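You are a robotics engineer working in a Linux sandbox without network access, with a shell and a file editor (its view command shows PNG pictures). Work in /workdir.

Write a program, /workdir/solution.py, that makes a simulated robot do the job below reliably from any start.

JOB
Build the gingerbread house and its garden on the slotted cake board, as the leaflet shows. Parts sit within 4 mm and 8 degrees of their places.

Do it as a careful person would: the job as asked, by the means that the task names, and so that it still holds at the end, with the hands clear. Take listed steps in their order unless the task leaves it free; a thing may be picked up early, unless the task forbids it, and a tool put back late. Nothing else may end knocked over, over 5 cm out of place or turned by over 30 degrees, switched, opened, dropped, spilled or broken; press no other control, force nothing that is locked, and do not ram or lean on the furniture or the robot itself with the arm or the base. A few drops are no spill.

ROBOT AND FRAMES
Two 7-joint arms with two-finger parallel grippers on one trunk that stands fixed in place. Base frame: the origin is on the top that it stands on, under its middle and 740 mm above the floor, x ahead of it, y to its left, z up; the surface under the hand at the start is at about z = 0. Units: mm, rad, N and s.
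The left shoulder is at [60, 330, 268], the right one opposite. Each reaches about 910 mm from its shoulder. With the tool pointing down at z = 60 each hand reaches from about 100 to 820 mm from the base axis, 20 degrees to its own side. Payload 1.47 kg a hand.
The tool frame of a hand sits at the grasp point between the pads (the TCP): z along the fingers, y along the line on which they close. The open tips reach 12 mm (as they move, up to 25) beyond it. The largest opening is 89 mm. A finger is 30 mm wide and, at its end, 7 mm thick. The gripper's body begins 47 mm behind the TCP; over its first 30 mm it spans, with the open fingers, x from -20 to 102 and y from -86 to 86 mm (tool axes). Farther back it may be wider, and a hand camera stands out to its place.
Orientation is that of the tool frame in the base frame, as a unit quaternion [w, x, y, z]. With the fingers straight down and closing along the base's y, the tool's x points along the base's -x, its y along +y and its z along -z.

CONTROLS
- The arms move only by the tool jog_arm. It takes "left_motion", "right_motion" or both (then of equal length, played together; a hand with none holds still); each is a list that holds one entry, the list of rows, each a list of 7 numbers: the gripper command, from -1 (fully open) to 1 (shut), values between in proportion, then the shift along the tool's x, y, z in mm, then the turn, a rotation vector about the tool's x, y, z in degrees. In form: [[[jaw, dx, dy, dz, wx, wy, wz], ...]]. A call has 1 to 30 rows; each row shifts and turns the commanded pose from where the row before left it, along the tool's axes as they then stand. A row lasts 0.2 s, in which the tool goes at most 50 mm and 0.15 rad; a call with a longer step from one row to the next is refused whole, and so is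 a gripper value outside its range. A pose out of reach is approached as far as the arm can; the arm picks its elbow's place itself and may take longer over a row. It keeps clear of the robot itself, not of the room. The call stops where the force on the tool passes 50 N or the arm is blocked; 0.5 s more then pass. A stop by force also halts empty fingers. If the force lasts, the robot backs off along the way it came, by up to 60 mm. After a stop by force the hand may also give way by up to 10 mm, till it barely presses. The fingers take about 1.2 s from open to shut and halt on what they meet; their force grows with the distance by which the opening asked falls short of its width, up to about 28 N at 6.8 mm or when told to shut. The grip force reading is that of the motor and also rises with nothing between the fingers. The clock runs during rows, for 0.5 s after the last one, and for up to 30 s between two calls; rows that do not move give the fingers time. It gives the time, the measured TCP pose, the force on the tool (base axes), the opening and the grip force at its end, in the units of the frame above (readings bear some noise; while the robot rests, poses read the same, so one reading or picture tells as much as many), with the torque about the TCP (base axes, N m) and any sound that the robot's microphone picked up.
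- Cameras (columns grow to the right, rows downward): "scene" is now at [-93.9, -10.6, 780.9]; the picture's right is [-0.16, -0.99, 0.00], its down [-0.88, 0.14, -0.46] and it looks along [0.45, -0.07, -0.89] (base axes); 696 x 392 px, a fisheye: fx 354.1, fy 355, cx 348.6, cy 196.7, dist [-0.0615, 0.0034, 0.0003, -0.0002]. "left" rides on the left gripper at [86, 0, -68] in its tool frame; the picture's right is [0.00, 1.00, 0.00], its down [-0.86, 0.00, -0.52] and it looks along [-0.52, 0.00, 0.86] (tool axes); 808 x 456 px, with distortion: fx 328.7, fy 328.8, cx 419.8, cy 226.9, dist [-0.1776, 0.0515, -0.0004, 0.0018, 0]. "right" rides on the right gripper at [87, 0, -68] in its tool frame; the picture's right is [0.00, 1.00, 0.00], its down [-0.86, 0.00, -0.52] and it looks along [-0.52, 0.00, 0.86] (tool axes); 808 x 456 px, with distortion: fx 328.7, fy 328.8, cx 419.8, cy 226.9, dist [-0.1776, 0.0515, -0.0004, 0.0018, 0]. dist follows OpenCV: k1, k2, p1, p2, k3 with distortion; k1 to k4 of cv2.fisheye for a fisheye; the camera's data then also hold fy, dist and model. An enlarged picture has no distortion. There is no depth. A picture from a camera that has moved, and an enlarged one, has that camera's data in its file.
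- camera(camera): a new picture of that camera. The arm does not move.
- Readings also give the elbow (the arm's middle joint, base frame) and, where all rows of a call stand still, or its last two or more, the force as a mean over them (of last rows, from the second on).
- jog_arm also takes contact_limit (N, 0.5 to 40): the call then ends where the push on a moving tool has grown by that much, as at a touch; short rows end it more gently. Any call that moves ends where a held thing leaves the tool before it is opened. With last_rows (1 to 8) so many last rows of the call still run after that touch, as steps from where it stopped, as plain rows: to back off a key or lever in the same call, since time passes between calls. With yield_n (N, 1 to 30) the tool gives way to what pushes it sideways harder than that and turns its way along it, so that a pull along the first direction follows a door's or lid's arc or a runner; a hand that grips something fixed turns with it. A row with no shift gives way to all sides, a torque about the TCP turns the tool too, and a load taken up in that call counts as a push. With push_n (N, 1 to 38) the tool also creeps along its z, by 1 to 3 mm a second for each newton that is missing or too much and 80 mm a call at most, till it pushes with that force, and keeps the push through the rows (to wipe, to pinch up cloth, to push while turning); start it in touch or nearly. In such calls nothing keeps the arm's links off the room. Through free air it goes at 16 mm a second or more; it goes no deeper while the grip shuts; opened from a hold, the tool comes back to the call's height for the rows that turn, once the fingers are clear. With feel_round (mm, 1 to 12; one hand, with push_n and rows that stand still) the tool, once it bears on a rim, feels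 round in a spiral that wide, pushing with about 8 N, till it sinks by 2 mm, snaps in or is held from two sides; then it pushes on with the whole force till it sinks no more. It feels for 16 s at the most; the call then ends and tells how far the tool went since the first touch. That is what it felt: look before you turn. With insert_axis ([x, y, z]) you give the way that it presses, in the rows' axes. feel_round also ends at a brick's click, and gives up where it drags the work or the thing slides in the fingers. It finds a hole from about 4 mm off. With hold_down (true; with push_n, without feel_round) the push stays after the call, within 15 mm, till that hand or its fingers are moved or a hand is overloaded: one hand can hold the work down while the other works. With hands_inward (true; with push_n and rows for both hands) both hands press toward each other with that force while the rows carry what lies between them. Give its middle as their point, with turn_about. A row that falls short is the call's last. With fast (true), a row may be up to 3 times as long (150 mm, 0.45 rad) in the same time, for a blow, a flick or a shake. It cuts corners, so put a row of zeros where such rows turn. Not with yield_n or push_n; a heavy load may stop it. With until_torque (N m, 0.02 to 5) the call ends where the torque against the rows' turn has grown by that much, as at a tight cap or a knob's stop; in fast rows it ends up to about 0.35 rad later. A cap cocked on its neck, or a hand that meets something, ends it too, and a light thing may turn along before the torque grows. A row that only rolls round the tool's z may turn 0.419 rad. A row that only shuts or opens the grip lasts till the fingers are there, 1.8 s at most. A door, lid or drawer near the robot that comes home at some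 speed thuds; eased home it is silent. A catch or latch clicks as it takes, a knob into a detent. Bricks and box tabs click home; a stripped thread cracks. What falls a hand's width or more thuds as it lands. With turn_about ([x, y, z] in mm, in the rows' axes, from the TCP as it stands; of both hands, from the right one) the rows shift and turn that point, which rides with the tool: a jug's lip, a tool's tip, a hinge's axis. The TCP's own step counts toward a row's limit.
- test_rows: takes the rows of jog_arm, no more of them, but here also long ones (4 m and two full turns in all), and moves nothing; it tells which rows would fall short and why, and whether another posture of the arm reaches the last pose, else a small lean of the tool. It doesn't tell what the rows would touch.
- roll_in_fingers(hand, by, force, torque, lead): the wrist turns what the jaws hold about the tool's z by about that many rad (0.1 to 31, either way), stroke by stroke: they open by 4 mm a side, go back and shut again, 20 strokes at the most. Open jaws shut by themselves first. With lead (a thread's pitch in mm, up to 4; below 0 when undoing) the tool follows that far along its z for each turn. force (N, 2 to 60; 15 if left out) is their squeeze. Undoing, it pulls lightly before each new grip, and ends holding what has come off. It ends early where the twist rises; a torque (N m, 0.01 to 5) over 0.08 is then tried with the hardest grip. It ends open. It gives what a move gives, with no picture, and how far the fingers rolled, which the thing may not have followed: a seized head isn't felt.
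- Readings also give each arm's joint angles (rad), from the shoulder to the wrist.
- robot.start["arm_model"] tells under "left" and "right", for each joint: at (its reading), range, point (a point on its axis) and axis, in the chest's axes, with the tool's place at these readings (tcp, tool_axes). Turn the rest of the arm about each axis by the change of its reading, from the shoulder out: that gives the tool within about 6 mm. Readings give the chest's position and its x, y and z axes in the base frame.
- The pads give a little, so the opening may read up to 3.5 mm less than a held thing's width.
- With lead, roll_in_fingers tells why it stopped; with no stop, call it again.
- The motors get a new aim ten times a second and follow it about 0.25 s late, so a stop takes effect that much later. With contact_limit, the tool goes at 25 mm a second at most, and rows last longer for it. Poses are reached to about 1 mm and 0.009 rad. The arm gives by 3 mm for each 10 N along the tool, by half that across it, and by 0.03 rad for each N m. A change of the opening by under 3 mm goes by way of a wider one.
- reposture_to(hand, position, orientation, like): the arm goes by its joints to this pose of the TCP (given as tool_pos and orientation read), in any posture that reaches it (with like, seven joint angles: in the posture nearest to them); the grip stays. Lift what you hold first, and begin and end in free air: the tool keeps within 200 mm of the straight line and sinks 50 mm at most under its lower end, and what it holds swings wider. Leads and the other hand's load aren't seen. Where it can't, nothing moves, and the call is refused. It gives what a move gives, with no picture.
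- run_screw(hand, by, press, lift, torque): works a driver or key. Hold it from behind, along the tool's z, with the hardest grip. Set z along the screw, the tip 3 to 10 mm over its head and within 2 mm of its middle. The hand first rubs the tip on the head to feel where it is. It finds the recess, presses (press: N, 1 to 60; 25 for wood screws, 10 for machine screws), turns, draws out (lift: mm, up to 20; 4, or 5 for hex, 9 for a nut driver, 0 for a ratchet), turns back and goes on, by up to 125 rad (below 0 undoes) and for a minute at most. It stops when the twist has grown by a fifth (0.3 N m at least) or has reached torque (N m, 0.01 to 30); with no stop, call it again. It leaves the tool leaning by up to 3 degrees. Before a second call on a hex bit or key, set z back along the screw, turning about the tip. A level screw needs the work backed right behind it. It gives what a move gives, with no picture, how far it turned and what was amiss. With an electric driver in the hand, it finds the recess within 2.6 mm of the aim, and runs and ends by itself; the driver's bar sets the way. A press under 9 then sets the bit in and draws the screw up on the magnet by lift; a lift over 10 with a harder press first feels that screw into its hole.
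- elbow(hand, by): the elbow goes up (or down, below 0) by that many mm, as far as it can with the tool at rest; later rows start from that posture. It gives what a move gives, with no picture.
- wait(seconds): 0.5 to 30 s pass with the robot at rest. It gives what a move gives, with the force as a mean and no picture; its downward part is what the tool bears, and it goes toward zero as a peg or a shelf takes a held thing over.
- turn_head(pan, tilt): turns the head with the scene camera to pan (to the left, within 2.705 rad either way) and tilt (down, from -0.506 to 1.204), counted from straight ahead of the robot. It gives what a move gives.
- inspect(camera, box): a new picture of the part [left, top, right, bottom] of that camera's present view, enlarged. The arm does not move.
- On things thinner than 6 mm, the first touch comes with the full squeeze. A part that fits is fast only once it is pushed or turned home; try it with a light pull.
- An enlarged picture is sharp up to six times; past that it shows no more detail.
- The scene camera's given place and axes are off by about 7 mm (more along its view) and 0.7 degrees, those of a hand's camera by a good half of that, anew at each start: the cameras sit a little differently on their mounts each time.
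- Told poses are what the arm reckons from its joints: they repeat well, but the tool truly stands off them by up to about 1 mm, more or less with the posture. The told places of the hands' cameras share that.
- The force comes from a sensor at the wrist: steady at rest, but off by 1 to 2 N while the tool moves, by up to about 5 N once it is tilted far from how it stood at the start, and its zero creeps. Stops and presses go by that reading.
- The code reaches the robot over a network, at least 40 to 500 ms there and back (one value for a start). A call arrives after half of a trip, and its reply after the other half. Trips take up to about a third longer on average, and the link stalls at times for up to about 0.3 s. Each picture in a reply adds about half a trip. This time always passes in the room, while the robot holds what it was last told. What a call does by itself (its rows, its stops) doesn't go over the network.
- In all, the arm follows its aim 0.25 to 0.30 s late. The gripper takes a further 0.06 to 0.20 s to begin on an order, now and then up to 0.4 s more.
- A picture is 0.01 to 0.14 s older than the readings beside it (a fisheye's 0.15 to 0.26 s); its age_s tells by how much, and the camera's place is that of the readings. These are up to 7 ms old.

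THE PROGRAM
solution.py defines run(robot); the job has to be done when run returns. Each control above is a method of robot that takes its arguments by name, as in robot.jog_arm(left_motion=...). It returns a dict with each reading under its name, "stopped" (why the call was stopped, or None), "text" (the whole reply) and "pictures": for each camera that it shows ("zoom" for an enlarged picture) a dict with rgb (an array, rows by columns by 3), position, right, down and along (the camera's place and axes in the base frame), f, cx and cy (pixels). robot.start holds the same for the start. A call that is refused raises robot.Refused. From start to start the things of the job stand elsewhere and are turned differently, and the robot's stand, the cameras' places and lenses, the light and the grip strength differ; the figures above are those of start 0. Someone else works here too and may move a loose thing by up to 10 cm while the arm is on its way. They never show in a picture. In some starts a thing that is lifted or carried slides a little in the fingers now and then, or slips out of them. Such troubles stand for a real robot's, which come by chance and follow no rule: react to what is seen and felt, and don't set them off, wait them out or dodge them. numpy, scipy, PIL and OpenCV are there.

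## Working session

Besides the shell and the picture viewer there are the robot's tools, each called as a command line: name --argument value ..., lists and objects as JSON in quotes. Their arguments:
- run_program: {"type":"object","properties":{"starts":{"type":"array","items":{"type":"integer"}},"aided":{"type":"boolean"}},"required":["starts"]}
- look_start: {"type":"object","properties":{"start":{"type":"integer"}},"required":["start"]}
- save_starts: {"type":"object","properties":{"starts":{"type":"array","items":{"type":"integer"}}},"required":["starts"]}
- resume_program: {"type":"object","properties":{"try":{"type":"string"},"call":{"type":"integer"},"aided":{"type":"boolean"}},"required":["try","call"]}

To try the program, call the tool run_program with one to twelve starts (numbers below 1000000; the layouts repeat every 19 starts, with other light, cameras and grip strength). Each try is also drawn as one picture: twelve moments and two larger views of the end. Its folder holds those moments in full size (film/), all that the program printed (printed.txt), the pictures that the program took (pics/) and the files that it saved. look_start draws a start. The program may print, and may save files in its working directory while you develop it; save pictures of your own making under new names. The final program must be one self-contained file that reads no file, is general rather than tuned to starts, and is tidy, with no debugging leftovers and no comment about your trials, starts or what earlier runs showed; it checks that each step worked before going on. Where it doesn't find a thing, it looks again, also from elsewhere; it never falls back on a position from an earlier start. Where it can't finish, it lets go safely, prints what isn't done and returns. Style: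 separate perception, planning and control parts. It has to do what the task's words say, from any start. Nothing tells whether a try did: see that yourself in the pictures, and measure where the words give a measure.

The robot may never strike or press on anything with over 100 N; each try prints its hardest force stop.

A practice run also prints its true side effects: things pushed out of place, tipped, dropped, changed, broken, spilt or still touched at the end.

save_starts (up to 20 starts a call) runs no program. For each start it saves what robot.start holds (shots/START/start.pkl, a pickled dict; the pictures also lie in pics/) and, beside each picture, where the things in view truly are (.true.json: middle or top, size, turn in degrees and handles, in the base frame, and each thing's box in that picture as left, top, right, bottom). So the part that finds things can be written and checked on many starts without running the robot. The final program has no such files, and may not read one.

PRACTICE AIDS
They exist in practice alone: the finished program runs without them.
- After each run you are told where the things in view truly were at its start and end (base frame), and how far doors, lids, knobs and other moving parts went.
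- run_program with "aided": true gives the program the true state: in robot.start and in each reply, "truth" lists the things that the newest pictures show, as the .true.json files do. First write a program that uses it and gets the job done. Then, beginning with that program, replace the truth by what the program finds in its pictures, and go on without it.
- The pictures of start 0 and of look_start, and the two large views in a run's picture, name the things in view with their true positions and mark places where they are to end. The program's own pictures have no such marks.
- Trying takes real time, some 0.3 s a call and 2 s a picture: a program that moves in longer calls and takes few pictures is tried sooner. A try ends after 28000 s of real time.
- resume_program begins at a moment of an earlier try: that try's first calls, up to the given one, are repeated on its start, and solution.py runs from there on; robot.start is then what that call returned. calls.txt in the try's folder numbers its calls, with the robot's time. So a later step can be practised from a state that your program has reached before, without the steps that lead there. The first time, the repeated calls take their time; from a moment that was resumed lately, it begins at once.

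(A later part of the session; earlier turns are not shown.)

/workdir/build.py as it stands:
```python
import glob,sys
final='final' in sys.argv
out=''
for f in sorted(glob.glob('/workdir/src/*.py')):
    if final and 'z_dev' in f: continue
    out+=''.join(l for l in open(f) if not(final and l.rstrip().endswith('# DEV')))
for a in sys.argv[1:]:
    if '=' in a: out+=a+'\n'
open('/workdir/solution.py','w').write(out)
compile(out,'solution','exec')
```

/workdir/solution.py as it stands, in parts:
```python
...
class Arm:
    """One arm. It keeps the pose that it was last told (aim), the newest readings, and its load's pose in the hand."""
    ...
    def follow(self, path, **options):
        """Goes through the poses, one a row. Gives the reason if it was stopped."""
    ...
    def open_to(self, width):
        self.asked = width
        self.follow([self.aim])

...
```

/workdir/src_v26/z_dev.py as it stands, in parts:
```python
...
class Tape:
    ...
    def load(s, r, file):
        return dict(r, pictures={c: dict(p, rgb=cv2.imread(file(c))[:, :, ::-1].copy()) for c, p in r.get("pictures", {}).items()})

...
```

```bash
cd /workdir && cat src/a_geometry.py src/b_kit.py src/d_find.py
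```

```text
import contextlib
import functools
import itertools
from collections import namedtuple

import cv2
import numpy as np
from scipy.ndimage import map_coordinates
from scipy.spatial import cKDTree
from scipy.spatial.transform import Rotation

# ============================================================================
# Geometry: poses are 4 x 4 matrices, lengths mm, angles degrees
# ============================================================================


def pose(xyz=(0, 0, 0), turn=(0, 0, 0)):
    """Pose from a place and a rotation vector."""
    T = np.eye(4)
    T[:3, :3] = Rotation.from_rotvec(np.asarray(turn, float), degrees=True).as_matrix()
    T[:3, 3] = xyz
    return T


def flat(x=0, y=0, z=0, yaw=0):
    """Pose that is turned about z only."""
    return pose((x, y, z), (0, 0, yaw))


def inverse(T):
    return np.linalg.inv(T)


def moved(T, shift):
    """T shifted along the base's axes."""
    return pose(shift) @ T


def raised(T, height):
    return moved(T, (0, 0, height))


def apply(T, points):
    return np.asarray(points, float) @ T[:3, :3].T + T[:3, 3]


def turn_of(T):
    return Rotation.from_matrix(T[:3, :3]).as_rotvec(degrees=True)


def twist_of(T):
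    """The six numbers that pose() makes T from."""
    return np.r_[T[:3, 3], turn_of(T)]


def apart(A, B):
    """The distance and the angle between two poses."""
    twist = twist_of(inverse(A) @ B)
    return np.linalg.norm(twist[:3]), np.linalg.norm(twist[3:])


def yaw_of(T):
    return np.degrees(np.arctan2(T[1, 0], T[0, 0]))


def wrap(angle, period=360.0):
    return (angle + period / 2) % period - period / 2


def unit(v):
    v = np.asarray(v, float)
    return v / (np.linalg.norm(v, axis=-1, keepdims=True) + 1e-12)


class Solid:
    """A closed polyhedron of one paint, with sample points along its edges."""

    def __init__(self, vertices, faces, paint, rounding=0.0, spacing=2.0):
        self.vertices = np.asarray(vertices, float)
        self.paint, self.rounding = paint, rounding
        areas = np.array([np.cross(self.vertices[f], np.roll(self.vertices[f], -1, 0)).sum(0) for f in faces])
        if sum(a @ self.vertices[f[0]] for a, f in zip(areas, faces)) < 0:
            faces, areas = [f[::-1] for f in faces], -areas
        self.faces, self.normals = faces, unit(areas)
        self.offsets = np.array([n @ self.vertices[f[0]] for n, f in zip(self.normals, faces)])
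        owner = {(a, b): k for k, f in enumerate(faces) for a, b in zip(f, f[1:] + f[:1])}
        samples = []
        for (a, b), k in owner.items():
            if a < b and self.normals[k] @ self.normals[owner[b, a]] < 0.9999:
                start, span = self.vertices[a], self.vertices[b] - self.vertices[a]
                count = max(1, int(np.linalg.norm(span) / spacing))
                samples += [(start + span * (i + 0.5) / count, unit(span), self.normals[k], self.normals[owner[b, a]])
                            for i in range(count)]
        self.points, self.tangents, self.side_a, self.side_b = np.array(samples).transpose(1, 0, 2)


def loft(loops, paint, closed=False, at=np.eye(4), **options):
    """Solid through loops of equally many points; closed joins the last to the first."""
    n, count = len(loops[0]), len(loops)
    faces = [[k * n + i, k * n + (i + 1) % n, (k + 1) % count * n + (i + 1) % n, (k + 1) % count * n + i]
             for k in range(count if closed else count - 1) for i in range(n)]
    if not closed:
        faces += [list(range(n))[::-1], list(range((count - 1) * n, count * n))]
    return Solid(apply(at, np.vstack(loops)), faces, paint, **options)


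def rectangle(length, width, z):
    return [(sx * length / 2, sy * width / 2, z) for sx, sy in ((1, 1), (-1, 1), (-1, -1), (1, -1))]


def circle(radius, z, count=24):
    return [(radius * np.cos(a), radius * np.sin(a), z) for a in np.arange(count) * 2 * np.pi / count]


def block(length, width, low, high, paint, **options):
    return loft([rectangle(length, width, low), rectangle(length, width, high)], paint, **options)


def lathe(profile, paint, **options):
    return loft([circle(radius, z) for radius, z in profile], paint, **options)


def rod(start, end, radius, paint):
    axis = np.asarray(end) - start
    lean = Rotation.align_vectors([axis], [(0, 0, 1)])[0].as_rotvec(degrees=True)
    ends = [circle(radius, z, 10) for z in (-radius / 2, np.linalg.norm(axis) + radius / 2)]
    return loft(ends, paint, at=pose(start, lean), spacing=1000)


class Body:
    """Solids that move together, with their pose in the base frame."""

    def __init__(self, solids, at=np.eye(4), name=""):
        self.solids, self.pose, self.name = solids, at.copy(), name
        corners = np.vstack([solid.vertices for solid in solids])
        self.low, self.high = corners.min(0), corners.max(0)

    @property
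    def middle(self):
        return apply(self.pose, (self.low + self.high) / 2)

    def box(self, margin=0.0):
        """The corners of the box around it."""
        return apply(self.pose, list(itertools.product(*zip(self.low - margin, self.high + margin))))

    def covers(self, places):
        """Whether places lie within its outline, as seen from above."""
        return (np.abs(apply(inverse(self.pose), places)[..., :2]) < self.high[:2]).all(-1)

    def points(self):
        """Points along all its edges."""
        return apply(self.pose, np.vstack([solid.points for solid in self.solids]))

    def at(self, T):
        return Body(self.solids, T, self.name)


# ============================================================================
# The kit: shapes of the board, the trays and the parts, and the leaflet's places
# ============================================================================

SIGNS = {"left": 1, "right": -1}
THICKNESS = 7.0
BOARD_TOP = 12.0
TRAY_TOP = 4.3
PITCH = 40.0
NOTCH = (64.3, 53.6)
KNOB_RADIUS, KNOB_TOP = 10.0, 21.0

GABLE = [(54.7, 0), (54.8, 39.9), (70.9, 48.1), (77.5, 55.6), (71.4, 60.8), NOTCH, (3.6, 104.5)]
HALF_OUTLINES = {
    "window gable": GABLE,
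    "door gable": [(9.5, 52), (15, 39.5), (15, 0)] + GABLE,
    "side wall": [(42.4, 0), (42.4, 60.2)],
    "heart": [(10, 0), (11, 1.5), (11, 11.5), (6.4, 15.6), (15.9, 26.1), (19.5, 31.2), (19.8, 36.5), (18, 41.2),
              (13.3, 44.3), (8, 45), (3.2, 42.8), (0, 39.2)],
    "door": [(12.3, 0), (13.4, 1.5), (13.4, 39), (7.8, 47.7)],
    "tree foot": [(15, 0), (15, 12), (27, 12), (15.5, 34), (22, 34), (11, 62), (6, 62), (3.9, 58.7), (3.9, 36)],
    "tree top": [(3.9, 24), (3.9, 3.3), (5.8, 0), (27, 0), (15.5, 22), (22, 22), (10, 50), (15, 50), (1.9, 77.8)],
    "fence": [(33.7, 0), (35, 1.5), (35, 29), (28, 36.8), (21, 28.8), (14, 36.8), (7, 28.8), (0, 36.8)],
}


def cookie(half):
    """An upright part from its right half: x across, y through it, z up from its foot."""
    outline = list(half) + [(-x, z) for x, z in half[::-1] if x > 0]
    return [loft([[(x, y, z) for x, z in outline] for y in (-THICKNESS / 2, THICKNESS / 2)], "brown", rounding=0.8,
                 spacing=1.5)]


SHAPES = {kind: cookie(half) for kind, half in HALF_OUTLINES.items()}
SHAPES["roof panel"] = [block(124, 82, 0, THICKNESS, "brown", rounding=0.8),
                        lathe([(KNOB_RADIUS, THICKNESS), (KNOB_RADIUS, 18), (8, KNOB_TOP)], "red")]
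SHAPES["peppermint stick"] = [lathe([(5, -60), (6, -59), (6, 59), (5, 60)], "sugar", at=pose(turn=(0, 90, 0)))]
GUMDROPS = {paint + " gumdrop": paint for paint in ("red", "green", "yellow", "purple")}
SHAPES.update({kind: [lathe([(9, 0), (8.5, 13), (6.3, 17.5), (3.3, 19.4), (0.5, 20)], paint, spacing=1.5)]
               for kind, paint in GUMDROPS.items()})

SLOTS = {"right tree": (flat(-15, -108, BOARD_TOP, 90), 38.8), "left tree": (flat(20, 108, BOARD_TOP, 90), 38.8),
         "heart": (flat(43, -70, BOARD_TOP, 90), 30.8), "door": (flat(26, 25, BOARD_TOP, 25), 35.8),
         "right fence": (flat(96, -94, BOARD_TOP, 90), 78.8), "left fence": (flat(96, 94, BOARD_TOP, 90), 78.8)}
RINGS = {"red": flat(63, -26, BOARD_TOP), "green": flat(63, 26, BOARD_TOP),
         "yellow": flat(98, -26, BOARD_TOP), "purple": flat(98, 26, BOARD_TOP)}
HOUSE = flat(-50, 0, BOARD_TOP)


def board_shape():
    """The board; its x points from the house to the garden's gate."""
    def frame(length, width, height, at):
        loops = [rectangle(length - 2 * inset, width - 2 * inset, z)
                 for inset, z in ((0, 0), (0, height), (1.2, height), (4, height - 1.4), (4, 0))]
        return loft(loops, "white", closed=True, at=at, spacing=3)

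    floor = [rectangle(85.4, 95.4, 0), rectangle(85.4, 95.4, 9.5), rectangle(82.4, 92.4, 11)]
    ring = [circle(radius, z) for radius, z in ((12.55, 0), (12.55, 5.3), (11.5, 5.3), (9.63, 4.15), (9.63, 0))]
    return ([block(230, 280, 0, BOARD_TOP, "blue", rounding=2.5, spacing=4), frame(108.5, 118.8, 10.4, HOUSE),
             loft(floor, "white", at=HOUSE, spacing=3)]
            + [frame(length, 15.6, 9, at) for at, length in SLOTS.values()]
            + [loft(ring, "white", closed=True, at=at, spacing=9) for at in RINGS.values()])


# What each tray holds: kind, x, y and the length of the rails that it stands between.
TRAY_CONTENTS = {
    "right": [("window gable", -125, 0, 100), ("door gable", -80, 0, 100), ("side wall", -35, 56, 60),
              ("side wall", -35, -56, 60), ("roof panel", 66, 56, 0), ("roof panel", 66, -56, 0)],
    "left": [("heart", 10, 50, 32), ("door", 10, -50, 32), ("peppermint stick", 58, 0, 0),
             ("tree foot", -80, -50, 36), ("tree foot", -80, 50, 36), ("tree top", -125, -50, 52),
             ("tree top", -125, 50, 52), ("fence", -35, -54, 60), ("fence", -35, 54, 60)],
}


def tray_shape(side):
    def rounded(inset, z):
        corners = rectangle(298 - 32, 238 - 32, z)
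        return [(x + (16 - inset) * np.cos(a), y + (16 - inset) * np.sin(a), z) for k, (x, y, _) in enumerate(corners)
                for a in (k + np.linspace(0, 1, 4)) * np.pi / 2]

    solids = [loft([rounded(3, 0), rounded(0, 12), rounded(3, 12), rounded(6, TRAY_TOP)], "tray", spacing=4)]
    for kind, x, y, rail in TRAY_CONTENTS[side]:
        if rail:
            solids += [block(6, rail, TRAY_TOP, TRAY_TOP + 10, "wood", at=flat(x + dx, y)) for dx in (-7, 7)]
        elif kind == "peppermint stick":
            solids += [block(22, 8, TRAY_TOP, TRAY_TOP + 8, "wood", at=flat(x, y + dy)) for dy in (-40, 40)]
    return solids


def place_on_tray(kind, x, y):
    if kind == "roof panel":
        return flat(x, y, TRAY_TOP)
    return flat(x, y, 17 if kind == "peppermint stick" else TRAY_TOP, 90)


def leaflet_shape():
    """The leaflet on its stand; it faces along x."""
    sheet = pose((92, 0, 0), (0, -25, 0))
    return ([block(185, 424, 0, 4, "paper", spacing=10)]
            + [block(4, 424, z, z + 30, "paper", at=sheet, spacing=10) for z in range(0, 300, 30)])


def fingertip_reach(opening):
    """How far the fingertips stand beyond the TCP; the fingers swing on links."""
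    return np.sqrt(53.5 ** 2 - (opening / 2 - 10) ** 2) - 28.9


@functools.lru_cache(maxsize=None)
def gripper_shape(opening):
    """The hand, in its tool frame."""
    tip, pad = fingertip_reach(opening), opening / 2
    solids = [block(60, 104, -150, -47, "shell", at=flat(2)), block(25, 32, -118, -82, "black", at=flat(-42.5)),
              block(34, 25, -98, -66, "black", at=flat(90))]
    for side in (1, -1):
        def section(inner, outer, z, half_width=15.0):
            return [(x, side * (pad + y), z) for x, y in ((half_width, inner), (-half_width, inner),
                                                          (-half_width, outer), (half_width, outer))]
        solids += [loft([section(0, 7, tip, 13), section(0, 7, tip - 2), section(0, 7, tip - 40)], "black"),
                   loft([section(7, 12, tip - 14), section(7, 12, tip - 40)], "black"),
                   loft([section(0, 12, tip - 40), section(0, 32, tip - 60), section(10, 46, tip - 70)], "black")]
    return solids


# ============================================================================
# Perception: finding things
# ============================================================================

MAP_STEP = 3.0
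SEEN = 0.3  # a thing counts as seen if this share of its outline is found
BOARD_BLUE = np.array([124.0, 175.0, 214.0])


def level_grid(z, centre, size):
    """Points over a patch of the level z; rows run along x."""
    x, y = (c + np.arange(-s / 2, s / 2, MAP_STEP) for c, s in zip(centre, size))
    return np.stack(np.meshgrid(x, y, [z], indexing="ij"), -1)[:, :, 0]


def match_pattern(view, grid, score, pattern, radius, yaws):
    """The pose at which pattern(x, y) best fits score(colours) over a grid, and how well, up to 1."""
    pixels, n = view.project(grid), int(radius / MAP_STEP)
    field = np.pad((2 * score(view.colours(pixels)) - 1) * view.lookup(view.valid, pixels), n).astype(np.float32)
    x, y = np.meshgrid(*[np.arange(-n, n + 1) * MAP_STEP] * 2, indexing="ij")
    best = None, -1.0
    for yaw in yaws:
        c, s = np.cos(np.radians(yaw)), np.sin(np.radians(yaw))
        template = pattern(c * x + s * y, c * y - s * x).astype(np.float32)
        scores = cv2.matchTemplate(field, template, cv2.TM_CCORR) / np.abs(template).sum()
        i, j = np.unravel_index(scores.argmax(), scores.shape)
        if scores[i, j] > best[1]:
            best = flat(*grid[i, j, :2], 0, yaw), scores[i, j]
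    return best


def plate_pattern(x, y, length, width, border, weight=1.0):
    """1 on a rectangle, -weight on a border around it."""
    beyond = np.maximum(np.abs(x) - length / 2, np.abs(y) - width / 2)
    return np.where(beyond < 0, 1.0, np.where(beyond < border, -weight, 0.0))


def find_board(view):
    """The board's rough pose, or None."""
    def pattern(x, y):
        return plate_pattern(x, y, 230, 280, 15) * np.where((np.abs(x + 50) < 54) & (np.abs(y) < 60), -1, 1)

    found, score = match_pattern(view, level_grid(BOARD_TOP, (520, 0), (760, 1000)), lambda rgb: likeness(rgb, "blue"),
                                 pattern, 205, np.arange(-45, 46, 3))
    return found if score > 0.45 else None


def find_tray(view, near):
    """The rough pose of a tray near a place, or None."""
    found, score = match_pattern(view, level_grid(8, near[:2], (600, 540)),
                                 lambda rgb: np.maximum(likeness(rgb, "tray"), likeness(rgb, "brown")),
                                 lambda x, y: plate_pattern(x, y, 300, 240, 14, 3), 215, np.arange(-30, 31, 2))
    return found if score > 0.35 else None


def find_leaflet(view, near):
    """The pose of the leaflet's stand near a place, from behind, or None."""
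    found, score = match_pattern(view, level_grid(4, near[:2], (480, 900)), lambda rgb: likeness(rgb, "paper"),
                                 lambda x, y: plate_pattern(x, y, 185, 424, 20, 2) * (x < 60), 260,
                                 np.arange(-24, 25, 1.5))
    return found if score > 0.5 else None


def find_gumdrop(kind, views, scenery):
    """Where the views agree on a gumdrop's blob of colour (x, y), or None."""
    grid = level_grid(13, (460, 0), (720, 1500))
    radius = np.hypot(*np.meshgrid(*[np.arange(-9, 10) * MAP_STEP] * 2))
    disc, ring = radius < 7, np.abs(radius - 24) < 3
    blob = disc / disc.sum() - 1.5 * ring / ring.sum()
    votes, seen = np.zeros(grid.shape[:2]), np.zeros(grid.shape[:2])
    for view in views:
        taken = np.isin(Drawing(view, scenery).painted(), ("brown", "red", "paper", "black", "shell"))
        pixels = view.project(grid)
        free = view.lookup(view.valid & (cv2.dilate(taken.astype(np.uint8), np.ones((3, 3))) == 0), pixels)
        votes += np.maximum(cv2.filter2D(likeness(view.colours(pixels), GUMDROPS[kind]) * free * 1.0, -1, blob), 0)
        seen += free
    score = votes / (1 + 0.4 * cv2.blur(seen, (5, 5)))
    best = np.unravel_index(score.argmax(), score.shape)
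    note("gumdrop", kind, grid[best][:2], score[best], seen[best])  # DEV
    return grid[best][:2] if score[best] > 0.3 else None


def find_part(part, views, scenery, places):
    """The poses, the best first, at which a part that rests on one of some places covers unexplained paint."""
    paint, points = part.solids[0].paint, part.solids[0].points
    points = 0.8 * points[::len(points) // 40] + 0.2 * points.mean(0)
    yaws = np.arange(0, 180, 6)
    scores = np.zeros((len(yaws), len(places)))
    for view in views:
        painted = cv2.morphologyEx(likeness(view.rgb, paint), cv2.MORPH_CLOSE, np.ones((3, 3)))
        unknown = np.isin(Drawing(view, scenery).painted(), ("brown", "white", "paper", "black", "shell"))
        evidence = np.where(view.valid & ~unknown, 2 * painted - 1, 0)
        for k, yaw in enumerate(yaws):
            scores[k] += view.lookup(evidence, view.project(places[:, None] + apply(flat(yaw=yaw), points))).mean(1)
    found = []
    for _ in range(3):
        k, i = np.unravel_index(scores.argmax(), scores.shape)
        found.append(flat(*places[i], yaws[k]))
        note("candidate", places[i], yaws[k], scores[k, i])  # DEV
        scores[np.ix_(np.abs(wrap(yaws - yaws[k], 180)) < 15, np.linalg.norm(places - places[i], axis=1) < 10)] = -np.inf
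    return found


def colour_cast(view, board):
    """A camera's gains, from the blue of the board."""
    blue = cv2.erode(Drawing(view, [board]).mask(paint="blue").astype(np.uint8), np.ones((7, 7))) & view.valid
    gains = np.median(view.raw[blue > 0], 0) / BOARD_BLUE if blue.sum() > 50 else np.ones(3)
    return gains / gains[1]


def shift_bodies(bodies, pivot, axes=range(6)):
    """place() for fit(): moves bodies together by the chosen twist components about a pivot."""
    held = [inverse(pivot) @ body.pose for body in bodies]

    def place(x):
        twist = np.zeros(6)
        twist[list(axes)] = x
        for body, relative in zip(bodies, held):
            body.pose = pivot @ pose(twist[:3], twist[3:]) @ relative
    return place


def shift_view(view):
    """place() for fit(): moves a view's camera."""
    rest = view.pose.copy()

    def place(x):
        view.pose = rest @ pose(x[:3], x[3:])
    return place


def spreads(mm, degrees):
    return [mm] * 3 + [degrees] * 3


class Part(Body):
    """A part of the kit. Its name is its kind; step is set once it is taken for one."""

    def __init__(self, kind, at):
        super().__init__(SHAPES[kind], at, kind)
        self.step = None


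class Scene:
    """What is known of the things on the table."""

    def __init__(self):
        self.board = Body(board_shape())
        self.leaflet = None
        self.trays = {}
        self.parts = []

    def bodies(self, but=None):
        known = [self.board, self.leaflet, *self.trays.values(), *self.parts]
        return [body for body in known if body is not None and body is not but]

    def ground(self, places):
        """The heights of what things at some places would stand on."""
        heights = np.zeros(np.shape(places)[:-1])
        for body, top in [(self.board, BOARD_TOP)] + [(tray, TRAY_TOP) for tray in self.trays.values()]:
            heights[body.covers(places)] = top
        return heights

    def group(self, base):
        """The board or a tray, with the parts on it."""
        return [base] + [part for part in self.parts if base.covers(part.middle)]

    def register(self, views):
        """Follows the board if it has slid, then sets the views' cameras right by it. Gives how well it fits."""
        known = self.board.pose
        place = shift_bodies(self.group(self.board), known, (0, 1, 5))
        quality = agreement(fit(place, (3, 3, 1), views, [self.board], self.bodies(), (5, 2.5)))
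        slid = apart(known, self.board.pose)
        if quality < SEEN or slid[0] < 2 and slid[1] < 0.7:
            place(np.zeros(3))
        else:  # DEV
            note("BOARD SLID", twist_of(inverse(known) @ self.board.pose))  # DEV
        if quality >= SEEN:
            for view in views:
                fit(shift_view(view), spreads(0.8, 0.12), [view], [self.board], self.bodies(), (2.5, 1.2))
        return quality

    def register_afresh(self, view):
        """The same for a camera that may be far off. Gives the board's edges in it, or None."""
        rough = find_board(view)
        if rough is None:
            return None
        seen = self.board.at(rough)
        fit(shift_bodies([seen], rough, (0, 1, 5)), (10, 10, 4), [view], [seen], [], (6, 3))
        view.pose = self.board.pose @ inverse(seen.pose) @ view.pose
        edges = fit(shift_view(view), spreads(4, 0.5), [view], [self.board], [], (3, 1.5, 1.2))
        return edges if agreement(edges) > 0.35 else None

    def settle(self, group, rough, views):
        """Moves a group so that its first body is at a rough pose, and fits it there. Gives whether it fits."""
        if rough is None:
            return False
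        known = group[0].pose
        shift_bodies(group, known)(twist_of(inverse(known) @ rough))
        edges = fit(shift_bodies(group, rough, (0, 1, 5)), (10, 10, 4), views, group, self.bodies(), (8, 4, 2, 1.5))
        note("settle", group[0].pose[:2, 3], yaw_of(group[0].pose), agreement(edges), "from", known[:2, 3])  # DEV
        if agreement(edges) < SEEN:
            shift_bodies(group, group[0].pose)(twist_of(inverse(group[0].pose) @ known))
        return agreement(edges) >= SEEN

    def locate_board(self, views):
        """Finds the board again, wherever it has got to."""
        return self.register(views) >= SEEN or any(self.settle(self.group(self.board), find_board(view), views)
                                                   for view in views)

    def locate_leaflet(self, view):
        found = find_leaflet(view, self.board.middle - (270, 0, 0))
        note("leaflet", found is not None and (found[:2, 3], yaw_of(found)))  # DEV
        if found is not None:
            self.leaflet = Body(leaflet_shape(), found)

    def locate_tray(self, side, views):
        """Finds a tray, with its parts."""
        if side in self.trays:
            group = self.group(self.trays[side])
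        else:
            group = [Body(tray_shape(side))] + [Part(kind, place_on_tray(kind, x, y))
                                                for kind, x, y, _ in TRAY_CONTENTS[side]]
        near = apply(self.board.pose, (0, 300 * SIGNS[side], 0))
        if any(self.settle(group, find_tray(view, near), views) for view in views) and side not in self.trays:
            self.trays[side] = group[0]
            self.parts += group[1:]

    def locate_gumdrop(self, kind, views):
        self.parts = [part for part in self.parts if part.name != kind]
        xy = find_gumdrop(kind, views, self.bodies())
        if xy is not None:
            self.parts.append(Part(kind, flat(*xy, self.ground((*xy, 0)))))
            self.refit(self.parts[-1], views, (5, 5, 0.1, 0.1, 0.1, 0.1), (5, 2.5))
        return xy is not None

    def locate_part(self, part, views):
        """Finds a part again: where it was, or around there. Gives whether it is seen."""
        places = level_grid(0, part.middle[:2], (280, 280)).reshape(-1, 3)
        places[:, 2] = self.ground(places) - part.low[2]
        guesses = [part.pose] + find_part(part, views, self.bodies(part), places)
        return self.best_fit(part, views, guesses, (4, 4, 3, 3, 2, 5), (6, 3, 1.5, 1.2)) > 0.45

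    def refit(self, part, views, spread, reaches=(4, 2, 1.2), pivot=np.eye(4)):
        """Fits a part's pose, from where it is thought to be, about a pivot on it. Gives how well it fits."""
        edges = fit(shift_bodies([part], part.pose @ pivot), spread, views, [part], self.bodies(), reaches)
        self.last = edges  # DEV
        return agreement(edges)

    def best_fit(self, part, views, guesses, *how):
        """Fits a part from one guess after another till one is good; a later one has to be clearly better."""
        best, best_pose = 0.0, guesses[0]
        for part.pose in guesses:
            quality = self.refit(part, views, *how)
            note("  guess", quality, part.middle, yaw_of(part.pose))  # DEV
            if quality > max(best + 0.08, 0.25):
                best, best_pose = quality, part.pose
                last = self.last  # DEV
            if best > 0.75:
                break
        part.pose = best_pose
        if best: self.last = last  # DEV
        return best


class Eyes:
    """The three cameras, with what has been learnt of their mounts and colours."""

    def __init__(self, robot, arms):
        self.robot, self.arms = robot, arms
        self.lenses = dict(robot.start["pictures"])
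        self.riding = {side: inverse(arm.tool) @ camera_pose(self.lenses[side]) for side, arm in arms.items()}
        self.mounts = {camera: np.eye(4) for camera in self.lenses}
        self.casts = {camera: np.ones(3) for camera in self.lenses}

    def correct(self, view):
        view.pose = view.told @ self.mounts[view.camera]
        view.balance(self.casts[view.camera])

    def view(self, picture, camera):
        view = View(picture, camera)
        self.correct(view)
        view.arms = [body.at(inverse(view.pose) @ body.pose) for body in map(Arm.body, self.arms.values())]
        view.number, view.call = self.robot.shots, len(self.robot.tape) - 1  # DEV
        return view

    def look(self, camera):
        self.lenses[camera] = self.robot.camera(camera=camera)["pictures"][camera]
        return self.view(self.lenses[camera], camera)

    def zoom(self, camera, centre, width):
        """An enlarged view that spans width mm around a place."""
        lens = self.lenses[camera]
        told = self.arms[camera].tool @ self.riding[camera] if camera in self.arms else camera_pose(lens)
        local = apply(inverse(told @ self.mounts[camera]), centre)
        model = cv2.fisheye if lens.get("model") == "fisheye" else cv2
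        matrix = np.array([[lens["f"], 0, lens["cx"]], [0, lens["f"], lens["cy"]], [0, 0, 1]], float)
        middle = model.projectPoints(local.reshape(1, 1, 3), np.zeros(3), np.zeros(3), matrix,
                                     np.array(lens["dist"], float))[0].ravel()
        size = np.array(lens["rgb"].shape[1::-1]) - 1.0
        half = size / 2 * min(lens["f"] * width / np.linalg.norm(local) / size[0], 1)
        middle = np.clip(middle, half, size - half)
        box = [int(round(n)) for n in (*(middle - half), *(middle + half))]
        return self.view(self.robot.inspect(camera=camera, box=box)["pictures"]["zoom"], camera)

    def face(self, point):
        """Turns the head to a place."""
        way = np.asarray(point) - self.lenses["scene"]["position"]
        tilt = np.arctan2(-way[2], np.hypot(*way[:2]))
        self.robot.turn_head(pan=float(np.arctan2(way[1], way[0])), tilt=float(min(tilt, 1.2)))

    def calibrate(self, views, scene):
        """Finds the board's pose and the cameras' mounts together. Gives whether every camera saw the board."""
        matches = [edges[0] for edges in map(scene.register_afresh, views) if edges]
        usable, cameras, rough = [edges.view for edges in matches], list(self.mounts), scene.board.pose
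        if any(sum(view.camera == camera for view in usable) < (2 if camera in self.arms else 1) for camera in cameras):
            return False
        for camera in cameras:
            self.casts[camera] = np.median([colour_cast(view, scene.board)
                                            for view in usable if view.camera == camera], 0)

        def place(x):
            scene.board.pose = rough @ flat(x[0], x[1], 0, x[2])
            twists = [pose(*twist) for twist in x[3:].reshape(-1, 2, 3)]
            self.mounts.update(zip(cameras, twists))
            for view, slack in zip(usable, twists[len(cameras):]):
                view.pose = view.told @ self.mounts[view.camera] @ slack

        spread = np.concatenate([(30, 30, 6)] + [spreads(4, 0.5) if c in self.arms else spreads(8, 0.8) for c in cameras]
                                + [spreads(0.5, 0.08)] * len(usable))
        x = adjust(place, spread, matches, np.zeros(len(spread)), 100)
        for view in views:
            self.correct(view)
        edges = fit(place, spread, usable, [scene.board], [], (1.5, 1.2), x)
        note("board", scene.board.pose[:2, 3], yaw_of(scene.board.pose), np.array([agreement([e]) for e in edges]))  # DEV
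        note("mounts", *[twist_of(m) for m in self.mounts.values()], *self.casts.values())  # DEV
        return agreement(edges) > 0.4
```

```bash
cd /workdir && for r in 210 216; do echo "== $r"; awk -v pat="yellow gumdrop" '/^=====/{on=($0~pat)} on' runs/033_start$r/log.txt | grep -v "^travel\|^fits\|^aside\|guess" | cut -c1-150 | head -48; done
```

```text
== 210
===== yellow gumdrop 687.00
plan left grip [ 4.27  0.   30.77  0.   10.    0.  ] open 35.50 cost 6.66
pre#86 [ 0.53  0.79  0.02  0.    0.   -0.  ] agree [(0.91, 40)] 
down None [-0.21  0.18  0.61] [ 0.1  0.6 -0.3]
pre#87 [-0.16 -0.33  0.07  0.    0.    0.  ] agree [(0.92, 46)] 
grip 15.50 15.60 0.40 [ 0.3  0.8 -0.4]
grip 15.50 16.10 0.20 [ 0.1  0.6 -0.3]
grip 15.50 16.10 0.00 [ 0.2  0.5 -0.4]
grip 15.50 16.10 0.00 [0.1 0.3 0. ]
grip 15.50 16.10 0.00 [0.  0.5 0. ]
grip 15.50 16.10 0.10 [ 0.3  0.3 -0.3]
grip 15.50 16.10 0.10 [ 0.2  0.1 -0.3]
grip 15.50 16.10 0.20 [ 0.1  0.3 -0.3]
grip 15.50 16.10 0.10 [ 0.2  0.3 -0.3]
grip 15.50 16.10 0.00 [ 0.3  0.3 -0.4]
grip 15.50 16.10 0.10 [ 0.5  0.3 -0.2]
grip 15.50 16.10 0.20 [ 0.7  0.2 -0.3]
grip 15.50 16.10 0.10 [ 0.3  0.3 -0.3]
grip 15.50 16.10 0.00 [ 0.3  0.  -0.3]
RETRY the fingers closed on nothing
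settle [554.22 253.8 ] 3.36 0.82 from [552.93 254.32]
settle [ 552.35 -334.25] 3.52 0.86 from [ 551.5  -332.47]
gumdrop yellow gumdrop [751. 165.] 1.21 3.00
plan left grip [ 4.27  0.   30.77  0.   10.    0.  ] open 35.50 cost 6.66
pre#90 [ 0.06 -0.18 -0.03 -0.    0.   -0.  ] agree [(0.91, 40)] 
down None [-0.3  -0.13 -0.61] [ 0.1  0.4 -0.3]
pre#91 [-0.03  0.35 -0.11  0.   -0.    0.  ] agree [(0.85, 46)] 
grip 15.50 16.10 0.00 [ 0.4  0.4 -0.1]
grip 15.50 16.10 0.10 [0.2 0.4 0.3]
grip 15.50 16.10 0.00 [0.2 0.4 0.3]
grip 15.50 16.10 0.10 [0.4 0.3 0.3]
grip 15.50 16.10 0.10 [0.4 0.4 0.1]
grip 15.50 16.10 0.00 [0.8 0.5 0. ]
grip 15.50 16.10 0.10 [0.7 0.4 0. ]
grip 15.50 16.10 0.00 [0.4 0.7 0.1]
grip 15.50 16.10 0.10 [0.5 0.8 0.2]
grip 15.50 16.10 0.10 [ 0.6  0.6 -0.1]
grip 15.50 16.10 0.10 [ 0.4  0.9 -0.1]
grip 15.50 16.10 0.10 [ 0.4  0.8 -0.1]
grip 15.50 16.10 0.10 [0.3 0.9 0. ]
grip 15.50 16.10 0.10 [ 0.2  0.8 -0.1]
RETRY the fingers closed on nothing
settle [553.3  253.61] 3.40 0.93 from [554.22 253.8 ]
settle [ 551.77 -333.42] 3.52 0.98 from [ 552.35 -334.25]
gumdrop yellow gumdrop [748. 165.] 1.29 3.00
plan left grip [ 4.27  0.   30.77  0.   10.    0.  ] open 35.50 cost 6.66
pre#94 [-0.27  0.06 -0.03 -0.    0.   -0.  ] agree [(0.91, 40)] 
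down None [-0.84  0.13 -0.55] [0.6 0.7 0.3]
== 216
===== yellow gumdrop 776.40
plan left grip [19.29  0.   30.79  0.   30.    0.  ] open 35.50 cost 12.31
pre#86 [-0.24  0.18  0.   -0.   -0.   -0.  ] agree [(0.79, 13)] 
down None [0.53 0.27 0.83] [-0.1 -0.5  0.3]
pre#87 [-0.2   0.01 -0.   -0.    0.    0.  ] agree [(0.82, 16)] 
grip 15.50 15.70 0.00 [ 0.  -0.6  0. ]
grip 15.50 15.70 0.20 [ 0.  -0.5  0.4]
grip 15.50 15.70 0.10 [ 0.  -0.3  0.2]
grip 15.50 15.70 0.10 [-0.2 -0.5  0.3]
grip 15.50 15.70 0.00 [-0.1 -0.3  0.5]
grip 15.50 15.70 0.00 [ 0.2 -0.6  0.7]
grip 15.50 16.00 0.70 [ 0.2 -0.6  0.7]
grip 15.50 16.00 0.00 [ 0.1 -0.4  0.6]
grip 15.50 16.00 0.00 [ 0.2 -0.3  0.7]
grip 15.50 16.00 0.20 [ 0.2 -0.4  0.9]
grip 15.50 15.10 0.60 [ 0.3 -0.4  1.3]
grip 15.50 15.70 0.50 [ 0.2 -0.2  0.8]
grip 15.50 15.70 0.30 [ 0.2 -0.3  0.5]
grip 15.50 15.70 0.20 [ 0.  -0.5  0.5]
RETRY the fingers closed on nothing
settle [565.46 256.25] -2.10 0.86 from [564.72 256.87]
settle [ 575.63 -337.92] 1.75 0.88 from [ 574.02 -337.11]
gumdrop yellow gumdrop [706. 291.] 1.24 3.00
plan left grip [19.29  0.   30.79  0.   30.    0.  ] open 35.50 cost 12.32
pre#90 [-0.81 -0.84  0.    0.   -0.   -0.  ] agree [(0.8, 14)] 
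down None [ 0.47 -0.14  0.92] [ 0.4 -0.5  0.6]
pre#91 [ 0.14  0.24  0.   -0.    0.   -0.  ] agree [(0.81, 15)] 
grip 15.50 15.10 0.10 [ 0.5 -0.6  0.7]
grip 15.50 16.00 1.00 [ 0.  -0.2  1. ]
grip 15.50 16.00 1.10 [ 0.1 -0.3  0.8]
grip 15.50 15.70 1.50 [-0.1 -0.4  0.9]
grip 15.50 16.00 0.90 [ 0.  -0.3  0.6]
grip 15.50 16.00 0.10 [ 0.  -0.4  0.5]
grip 15.50 15.70 0.60 [-0.1 -0.4  1. ]
grip 15.50 16.00 0.60 [-0.1 -0.1  0.8]
grip 15.50 16.00 0.50 [-0.2 -0.1  0.9]
grip 15.50 15.70 0.80 [-0.2 -0.2  0.8]
grip 15.50 15.70 0.60 [ 0.2 -0.4  0.6]
grip 15.50 16.00 0.40 [ 0.3 -0.5  0.7]
grip 15.50 16.00 0.30 [ 0.4 -0.4  0.5]
grip 15.50 15.70 1.90 [ 0.1 -0.4  0.9]
RETRY it did not come along
settle [563.74 256.3 ] -2.05 0.78 from [565.46 256.25]
settle [ 573.97 -337.71] 1.61 0.96 from [ 575.63 -337.92]
gumdrop yellow gumdrop [700. 294.] 0.98 2.00
plan left grip [19.29  0.   30.79  0.   30.    0.  ] open 35.50 cost 12.49
pre#94 [-0.56  0.45  0.   -0.   -0.   -0.  ] agree [(0.78, 12)] 
down None [ 0.46  0.32 -0.59] [ 0.3 -0.4  0.7]
```

```bash
cd /workdir && for r in "222 yellow" "225 red"; do set -- $r; echo "== $1"; awk -v pat="$2 gumdrop" '/^=====/{on=($0~pat)} on' runs/033_start$1/log.txt | grep -v "^travel\|^fits\|^aside\|guess" | cut -c1-150 | head -40; done; cat t6.py
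```

```text
== 222
===== yellow gumdrop 606.20
plan left grip [-17.39   0.    31.09   0.   -25.     0.  ] open 35.50 cost 11.80
pre#88 [ 0.2   0.13  0.03  0.    0.   -0.  ] agree [(0.92, 46)] 
down None [1.02 0.03 1.18] [0.5 0.4 0.2]
pre#89 [-0.1  -0.16 -0.07 -0.    0.   -0.  ] agree [(0.93, 50)] 
grip 15.50 15.90 0.90 [ 0.3  0.2 -0.1]
grip 15.50 15.90 1.00 [0.5 0.4 0.1]
grip 15.50 15.90 2.10 [0.5 0.6 0.2]
held#90 [-0.5  -1.12 -1.85 -0.13  1.17 -0.12] agree [(0.81, 25), (0.75, 22), (0.76, 23)] 
lower None [0.29 0.15 0.16] [0.8 0.3 0.2] w 15.90
held#91 [ 0.76  0.39  1.81 -0.01 -3.12  0.04] agree [(0.82, 16), (0.74, 13), (0.64, 16)] 
placed#92 [ 0.18 -0.23  0.54  1.21  0.96 -0.  ] agree [(0.89, 32), (0.89, 30), (0.89, 32)] 
== 225
===== red gumdrop 557.60
plan left grip [-12.29   0.    30.79   0.   -30.     0.  ] open 35.50 cost 24.18
pre#76 [ 0.73 -0.34 -0.03  0.   -0.   -0.  ] agree [(0.79, 46)] 
down None [ 0.19 -0.02 -0.46] [ 1.  -1.7 -0.9]
pre#77 [ 0.34 -0.09 -0.04 -0.   -0.   -0.  ] agree [(0.71, 50)] 
grip 15.50 29.60 0.90 [ 0.7 -1.6 -0.9]
grip 15.50 16.00 0.40 [ 0.7 -1.6 -0.7]
grip 15.50 16.00 0.20 [ 0.5 -1.6 -0.8]
grip 15.50 16.00 0.00 [ 0.7 -1.3 -0.7]
grip 15.50 16.00 0.00 [ 0.5 -1.4 -0.6]
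grip 15.50 16.00 0.00 [ 0.5 -1.5 -0.8]
grip 15.50 16.00 0.10 [ 0.6 -1.5 -0.7]
grip 15.50 16.00 0.00 [ 0.4 -1.3 -0.5]
grip 15.50 16.00 0.00 [ 0.7 -1.7 -0.5]
grip 15.50 16.00 0.00 [ 1.  -1.6 -0.7]
grip 15.50 16.00 0.00 [ 0.8 -1.4 -0.8]
grip 15.50 16.00 0.00 [ 0.9 -1.2 -0.7]
grip 15.50 15.70 1.70 [ 1.1 -1.5 -0.6]
held#78 [-1.48 -0.7  -0.32 -0.11  3.1  -0.05] agree [(0.78, 26), (0.33, 0), (0.52, 17)] 
lower None [-0.04  0.16  1.92] [ 1.1 -1.5 -1.1] w 15.70
push None [0.06 0.36 1.02] [ 0.8 -1.8 -1. ] w 15.70
held#79 [-0.58  0.22  0.54  0.01  0.09  0.02] agree [(0.83, 17), (0.33, 0), (0.75, 14)] 
placed#80 [ 0.13 -0.3   0.22 -0.09 -1.33  0.  ] agree [(0.78, 30), (0.33, 0), (0.87, 32)] 
import pickle,sys,numpy as np
d=pickle.load(open('runs/'+sys.argv[1]+'/tape.pkl','rb'))
a,b=int(sys.argv[2]),int(sys.argv[3])
for i,(n,kw,r) in list(enumerate(d['tape']))[a:b]:
    s='left' if 'left_motion' in kw else 'right' if 'right_motion' in kw else None
    if s: last=s
    print(i,n,s or kw, r.get('time'), *( [len(kw[s+'_motion'][0]),r[s+'_tool_pos'],r[s+'_contact_force'],r[s+'_width'],r[s+'_grip_force']] if s else []),r.get('stopped') or '')
```

```bash
cd /workdir && python3 - <<'E'
import pickle
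for run,a,b in (('033_start210',434,442),('033_start225',388,395),('033_start216',439,445),('033_start222',455,461),('033_start212',538,544)):
    T=pickle.load(open('runs/'+run+'/tape.pkl','rb'))['tape']
    print(run)
    for i in range(a,b):
        n,kw,r=T[i]
        m=kw.get('left_motion')
        print(' ',i,n,(len(m[0]),[round(x,3) for x in m[0][-1]]) if m else kw, r.get('time'), r.get('left_width'), r.get('left_grip_force'), r.get('stopped'))
T=pickle.load(open('runs/033_start225/tape.pkl','rb'))['tape']
print(T[391][2]['text']); print(T[392][2]['text'])
E
```

```text
033_start210
  434 camera {'camera': 'left'} None None None None
  435 jog_arm (1, [0.201, -5.291, 0.582, 26.318, -0.001, 0.002, -0.0]) 695.3 35.6 0.1 None
  436 jog_arm (5, [0.201, -0.836, 0.0, 4.567, -0.0, 0.0, 0.0]) 698.0 35.6 0.2 None
  437 camera {'camera': 'left'} None None None None
  438 jog_arm (1, [0.651, 0.0, 0.0, 0.0, -0.0, -0.0, 0.0]) 701.1 20.5 0.0 None
  439 wait {'seconds': 0.5} 702.4 15.6 0.4 None
  440 jog_arm (1, [0.471, 0.0, 0.0, 0.0, -0.0, -0.0, 0.0]) 703.7 23.7 0.1 None
  441 jog_arm (1, [0.651, 0.0, 0.0, 0.0, -0.0, -0.0, 0.0]) 705.2 16.1 0.1 None
033_start225
  388 jog_arm (1, [0.201, 12.783, -0.174, 23.282, -0.001, -0.0, 0.0]) 568.6 35.5 0.0 None
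  389 jog_arm (5, [0.201, 2.237, 0.025, 3.906, 0.0, -0.0, 0.0]) 570.4 35.5 0.2 None
  390 camera {'camera': 'left'} None None None None
  391 jog_arm (1, [0.651, 0.0, -0.0, 0.0, 0.0, 0.0, -0.0]) 572.1 16.3 10.0 None
  392 wait {'seconds': 0.5} 573.3 29.6 0.9 None
  393 jog_arm (1, [0.471, 0.0, -0.0, 0.0, 0.0, 0.0, -0.0]) 574.4 23.7 0.2 None
  394 jog_arm (1, [0.651, 0.0, 0.0, 0.0, 0.0, 0.0, -0.0]) 575.8 16.0 0.5 None
033_start216
  439 jog_arm (1, [0.201, -13.54, -0.24, 23.714, 0.0, -0.0, 0.0]) 788.2 35.6 0.1 None
  440 jog_arm (5, [0.201, -2.363, -0.038, 4.053, 0.0, 0.0, -0.0]) 791.0 35.6 0.0 None
  441 camera {'camera': 'left'} None None None None
  442 jog_arm (1, [0.651, 0.0, -0.0, 0.0, -0.0, -0.0, 0.0]) 793.5 15.7 0.1 None
  443 wait {'seconds': 0.5} 794.9 15.7 0.0 None
  444 jog_arm (1, [0.471, -0.0, -0.0, 0.0, -0.0, -0.0, 0.0]) 796.3 23.5 0.1 None
033_start222
  455 jog_arm (5, [0.201, 1.998, -0.061, 4.189, 0.0, -0.0, -0.0]) 616.5 35.5 0.0 None
  456 camera {'camera': 'left'} None None None None
  457 jog_arm (1, [0.201, -0.0, -0.946, -0.0, -0.0, 0.0, -0.0]) 617.7 35.5 0.1 None
  458 jog_arm (1, [0.651, 0.0, 0.0, 0.0, 0.0, 0.0, 0.0]) 620.0 15.9 1.1 stopped in row 1 (left hand): the held thing left the tool; the commanded pose is now the measured one
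  459 wait {'seconds': 0.5} 621.1 15.9 0.9 None
  460 jog_arm (1, [0.471, -0.0, 0.0, 0.0, -0.0, 0.0, -0.0]) 622.3 24.1 0.1 None
033_start212
  538 camera {'camera': 'left'} None None None None
  539 jog_arm (1, [0.201, 0.0, -0.511, 0.0, -0.0, -0.0, -0.0]) 695.6 35.5 0.0 None
  540 jog_arm (1, [0.201, -0.0, -0.511, 0.0, -0.0, -0.0, -0.0]) 696.4 35.5 0.0 None
  541 jog_arm (1, [0.651, -0.0, 0.0, -0.0, 0.0, -0.0, -0.0]) 698.2 16.5 14.6 None
  542 wait {'seconds': 0.5} 699.2 16.8 3.4 None
  543 jog_arm (3, [0.651, 0.349, -0.0, -3.985, 0.0, -0.0, -0.0]) 700.4 16.8 3.6 None
time: 572.1
left_tool_pos: [215.8, 316.7, 30.1]
left_orientation: [0.1, 0.893, 0.37, -0.237]
left_contact_force: [0.7, -1.6, -0.7]
left_mean force: [0.81, -1.6, -0.79]
left_moment: [0.17, 0.13, -0.12]
left_width: 16.3
left_grip_force: 10.0
left_joint angles: [0.339, -0.297, -0.654, 2.986, 0.106, 0.848, 0.445]
left_elbow: [26.9, 374.9, 560.0]
right_tool_pos: [579.7, -200.2, 301.8]
right_orientation: [-0.085, 0.704, -0.7, -0.086]
right_contact_force: [-0.3, 0.1, 0.4]
right_mean force: [-0.28, 0.22, 0.4]
right_moment: [-0.02, -0.04, 0.0]
right_width: 88.3
right_grip_force: 0.1
right_joint angles: [0.532, 0.173, -0.429, 1.658, 0.323, 1.312, 1.595]
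right_elbow: [154.9, -299.1, 549.0]
left joints allow a turn about the tool's z of: [4.363, -2.793]
chest position: [0.0, -0.1, 268.1]
chest axes: [[1.0, 0.0, 0.0], [0.0, 1.0, 0.0], [0.0, 0.0, 1.0]]
head pan, tilt: [0.063, 1.023]
time: 573.3
left_tool_pos: [215.8, 316.7, 30.0]
left_orientation: [0.1, 0.893, 0.37, -0.236]
left_contact_force: [0.7, -1.6, -0.9]
left_mean force: [0.71, -1.58, -0.84]
left_moment: [0.17, 0.13, -0.12]
left_width: 29.6
left_grip_force: 0.9
left_joint angles: [0.34, -0.297, -0.654, 2.986, 0.106, 0.848, 0.445]
left_elbow: [28.1, 375.0, 560.0]
right_tool_pos: [579.7, -200.2, 301.8]
right_orientation: [-0.085, 0.704, -0.7, -0.086]
right_contact_force: [-0.3, 0.2, 0.4]
right_mean force: [-0.25, 0.17, 0.42]
right_moment: [-0.03, -0.03, 0.0]
right_width: 88.3
right_grip_force: 0.1
right_joint angles: [0.532, 0.173, -0.429, 1.658, 0.323, 1.312, 1.595]
right_elbow: [154.9, -299.1, 549.0]
chest position: [0.0, -0.1, 268.1]
chest axes: [[1.0, 0.0, 0.0], [0.0, 1.0, 0.0], [0.0, 0.0, 1.0]]
head pan, tilt: [0.063, 1.023]
```

```bash
cd /workdir && cat > x1.py <<'E'

def run(robot):
    rd = dict(robot.start)
    for k, v in robot.wait(seconds=0.5).items(): rd[k] = v
    arm = Arm(robot, 'left', rd)
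    arm.asked = 35.5
    base = arm.aim.copy()
    rng = np.random.default_rng(1)
    out = open('cyc.txt', 'w')
    for asked in (16.8, 16.5, 16.2, 15.9, 15.5):
        for k in range(40):
            w = (35.5, 22)[k % 2]
            arm.open_to(w)
            t = rd['time']
            arm.asked = asked
            st = arm.follow([arm.aim])
            a = (arm.opening, arm.squeeze, round(rd['time'] - t, 1))
            rd.update(robot.wait(seconds=0.5))
            print('cyc', w, asked, *a, arm.opening, arm.squeeze, bool(st), file=out)
    arm.open_to(25)
    out.close()
E
python3 build.py && cat x1.py >> solution.py; ls runs | tail -3
```

```text
033_start223
033_start224
033_start225
```

resume_program --try "033_start210" --call 437

```text
start 210: the program ran to its end; ended at 1546 s after 602 calls; force stops 0; side effects: none; picture: runs/034_start210/film.png
truly, at the start (base frame, mm): slotted cake board middle [535.0, -40.0, 12.0], turned 90.0 degrees; gingerbread door gable middle [472.0, -338.0, 56.0], turned 94.0 degrees; gingerbread window gable middle [427.0, -340.0, 56.0], turned 94.0 degrees; gingerbread side wall middle [521.0, -391.0, 34.0], turned 94.0 degrees; gingerbread roof panel middle [621.0, -384.0, 15.0], turned 94.0 degrees; gingerbread tree foot middle [476.0, 199.0, 35.0], turned 93.0 degrees; gingerbread tree top middle [431.0, 197.0, 43.0], turned 93.0 degrees; gingerbread fence middle [521.0, 198.0, 23.0], turned 93.0 degrees; gingerbread side wall middle [514.0, -279.0, 34.0], turned 94.0 degrees; gingerbread roof panel middle [615.0, -273.0, 15.0], turned 94.0 degrees; gingerbread tree foot middle [470.0, 299.0, 35.0], turned 93.0 degrees; gingerbread tree top middle [425.0, 296.0, 43.0], turned 93.0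 degrees; gingerbread fence middle [515.0, 306.0, 23.0], turned 93.0 degrees; gingerbread door middle [566.0, 205.0, 28.0], turned 93.0 degrees; gingerbread heart middle [560.0, 305.0, 27.0], turned 93.0 degrees; peppermint stick middle [611.0, 258.0, 17.0], turned 3.0 degrees
truly, at the end (base frame, mm): slotted cake board middle [535.0, -40.0, 12.0], turned 90.0 degrees; gingerbread door gable middle [532.0, -40.0, 64.0], turned -90.0 degrees; gingerbread window gable middle [439.0, -40.0, 64.0], turned -90.0 degrees; gingerbread roof panel middle [486.0, -80.0, 101.0], turned 90.0 degrees; gingerbread tree foot middle [520.0, -148.0, 43.0], turned 90.0 degrees; gingerbread tree top middle [521.0, -148.0, 63.0], turned -179.0 degrees; gingerbread fence middle [631.0, -134.0, 31.0], turned 90.0 degrees; gingerbread side wall middle [486.0, -91.0, 42.0], turned 0.0 degrees; gingerbread roof panel middle [484.0, 0.0, 101.0], turned 90.0 degrees; gingerbread tree foot middle [555.0, 68.0, 43.0], turned 90.0 degrees; gingerbread tree top middle [556.0, 68.0, 63.0], turned 180.0 degrees; gingerbread fence middle [631.0, 54.0, 31.0], turned 90.0 degrees; gingerbread door middle [561.0, -15.0, 36.0], turned -155.0 degrees; gingerbread heart middle [578.0, -110.0, 35.0], turned 90.0 degrees; peppermint stick middle [486.0, -40.0, 126.0], turned -90.0 degrees; red gumdrop middle [598.0, -66.0, 22.0], turned 40.0 degrees
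```

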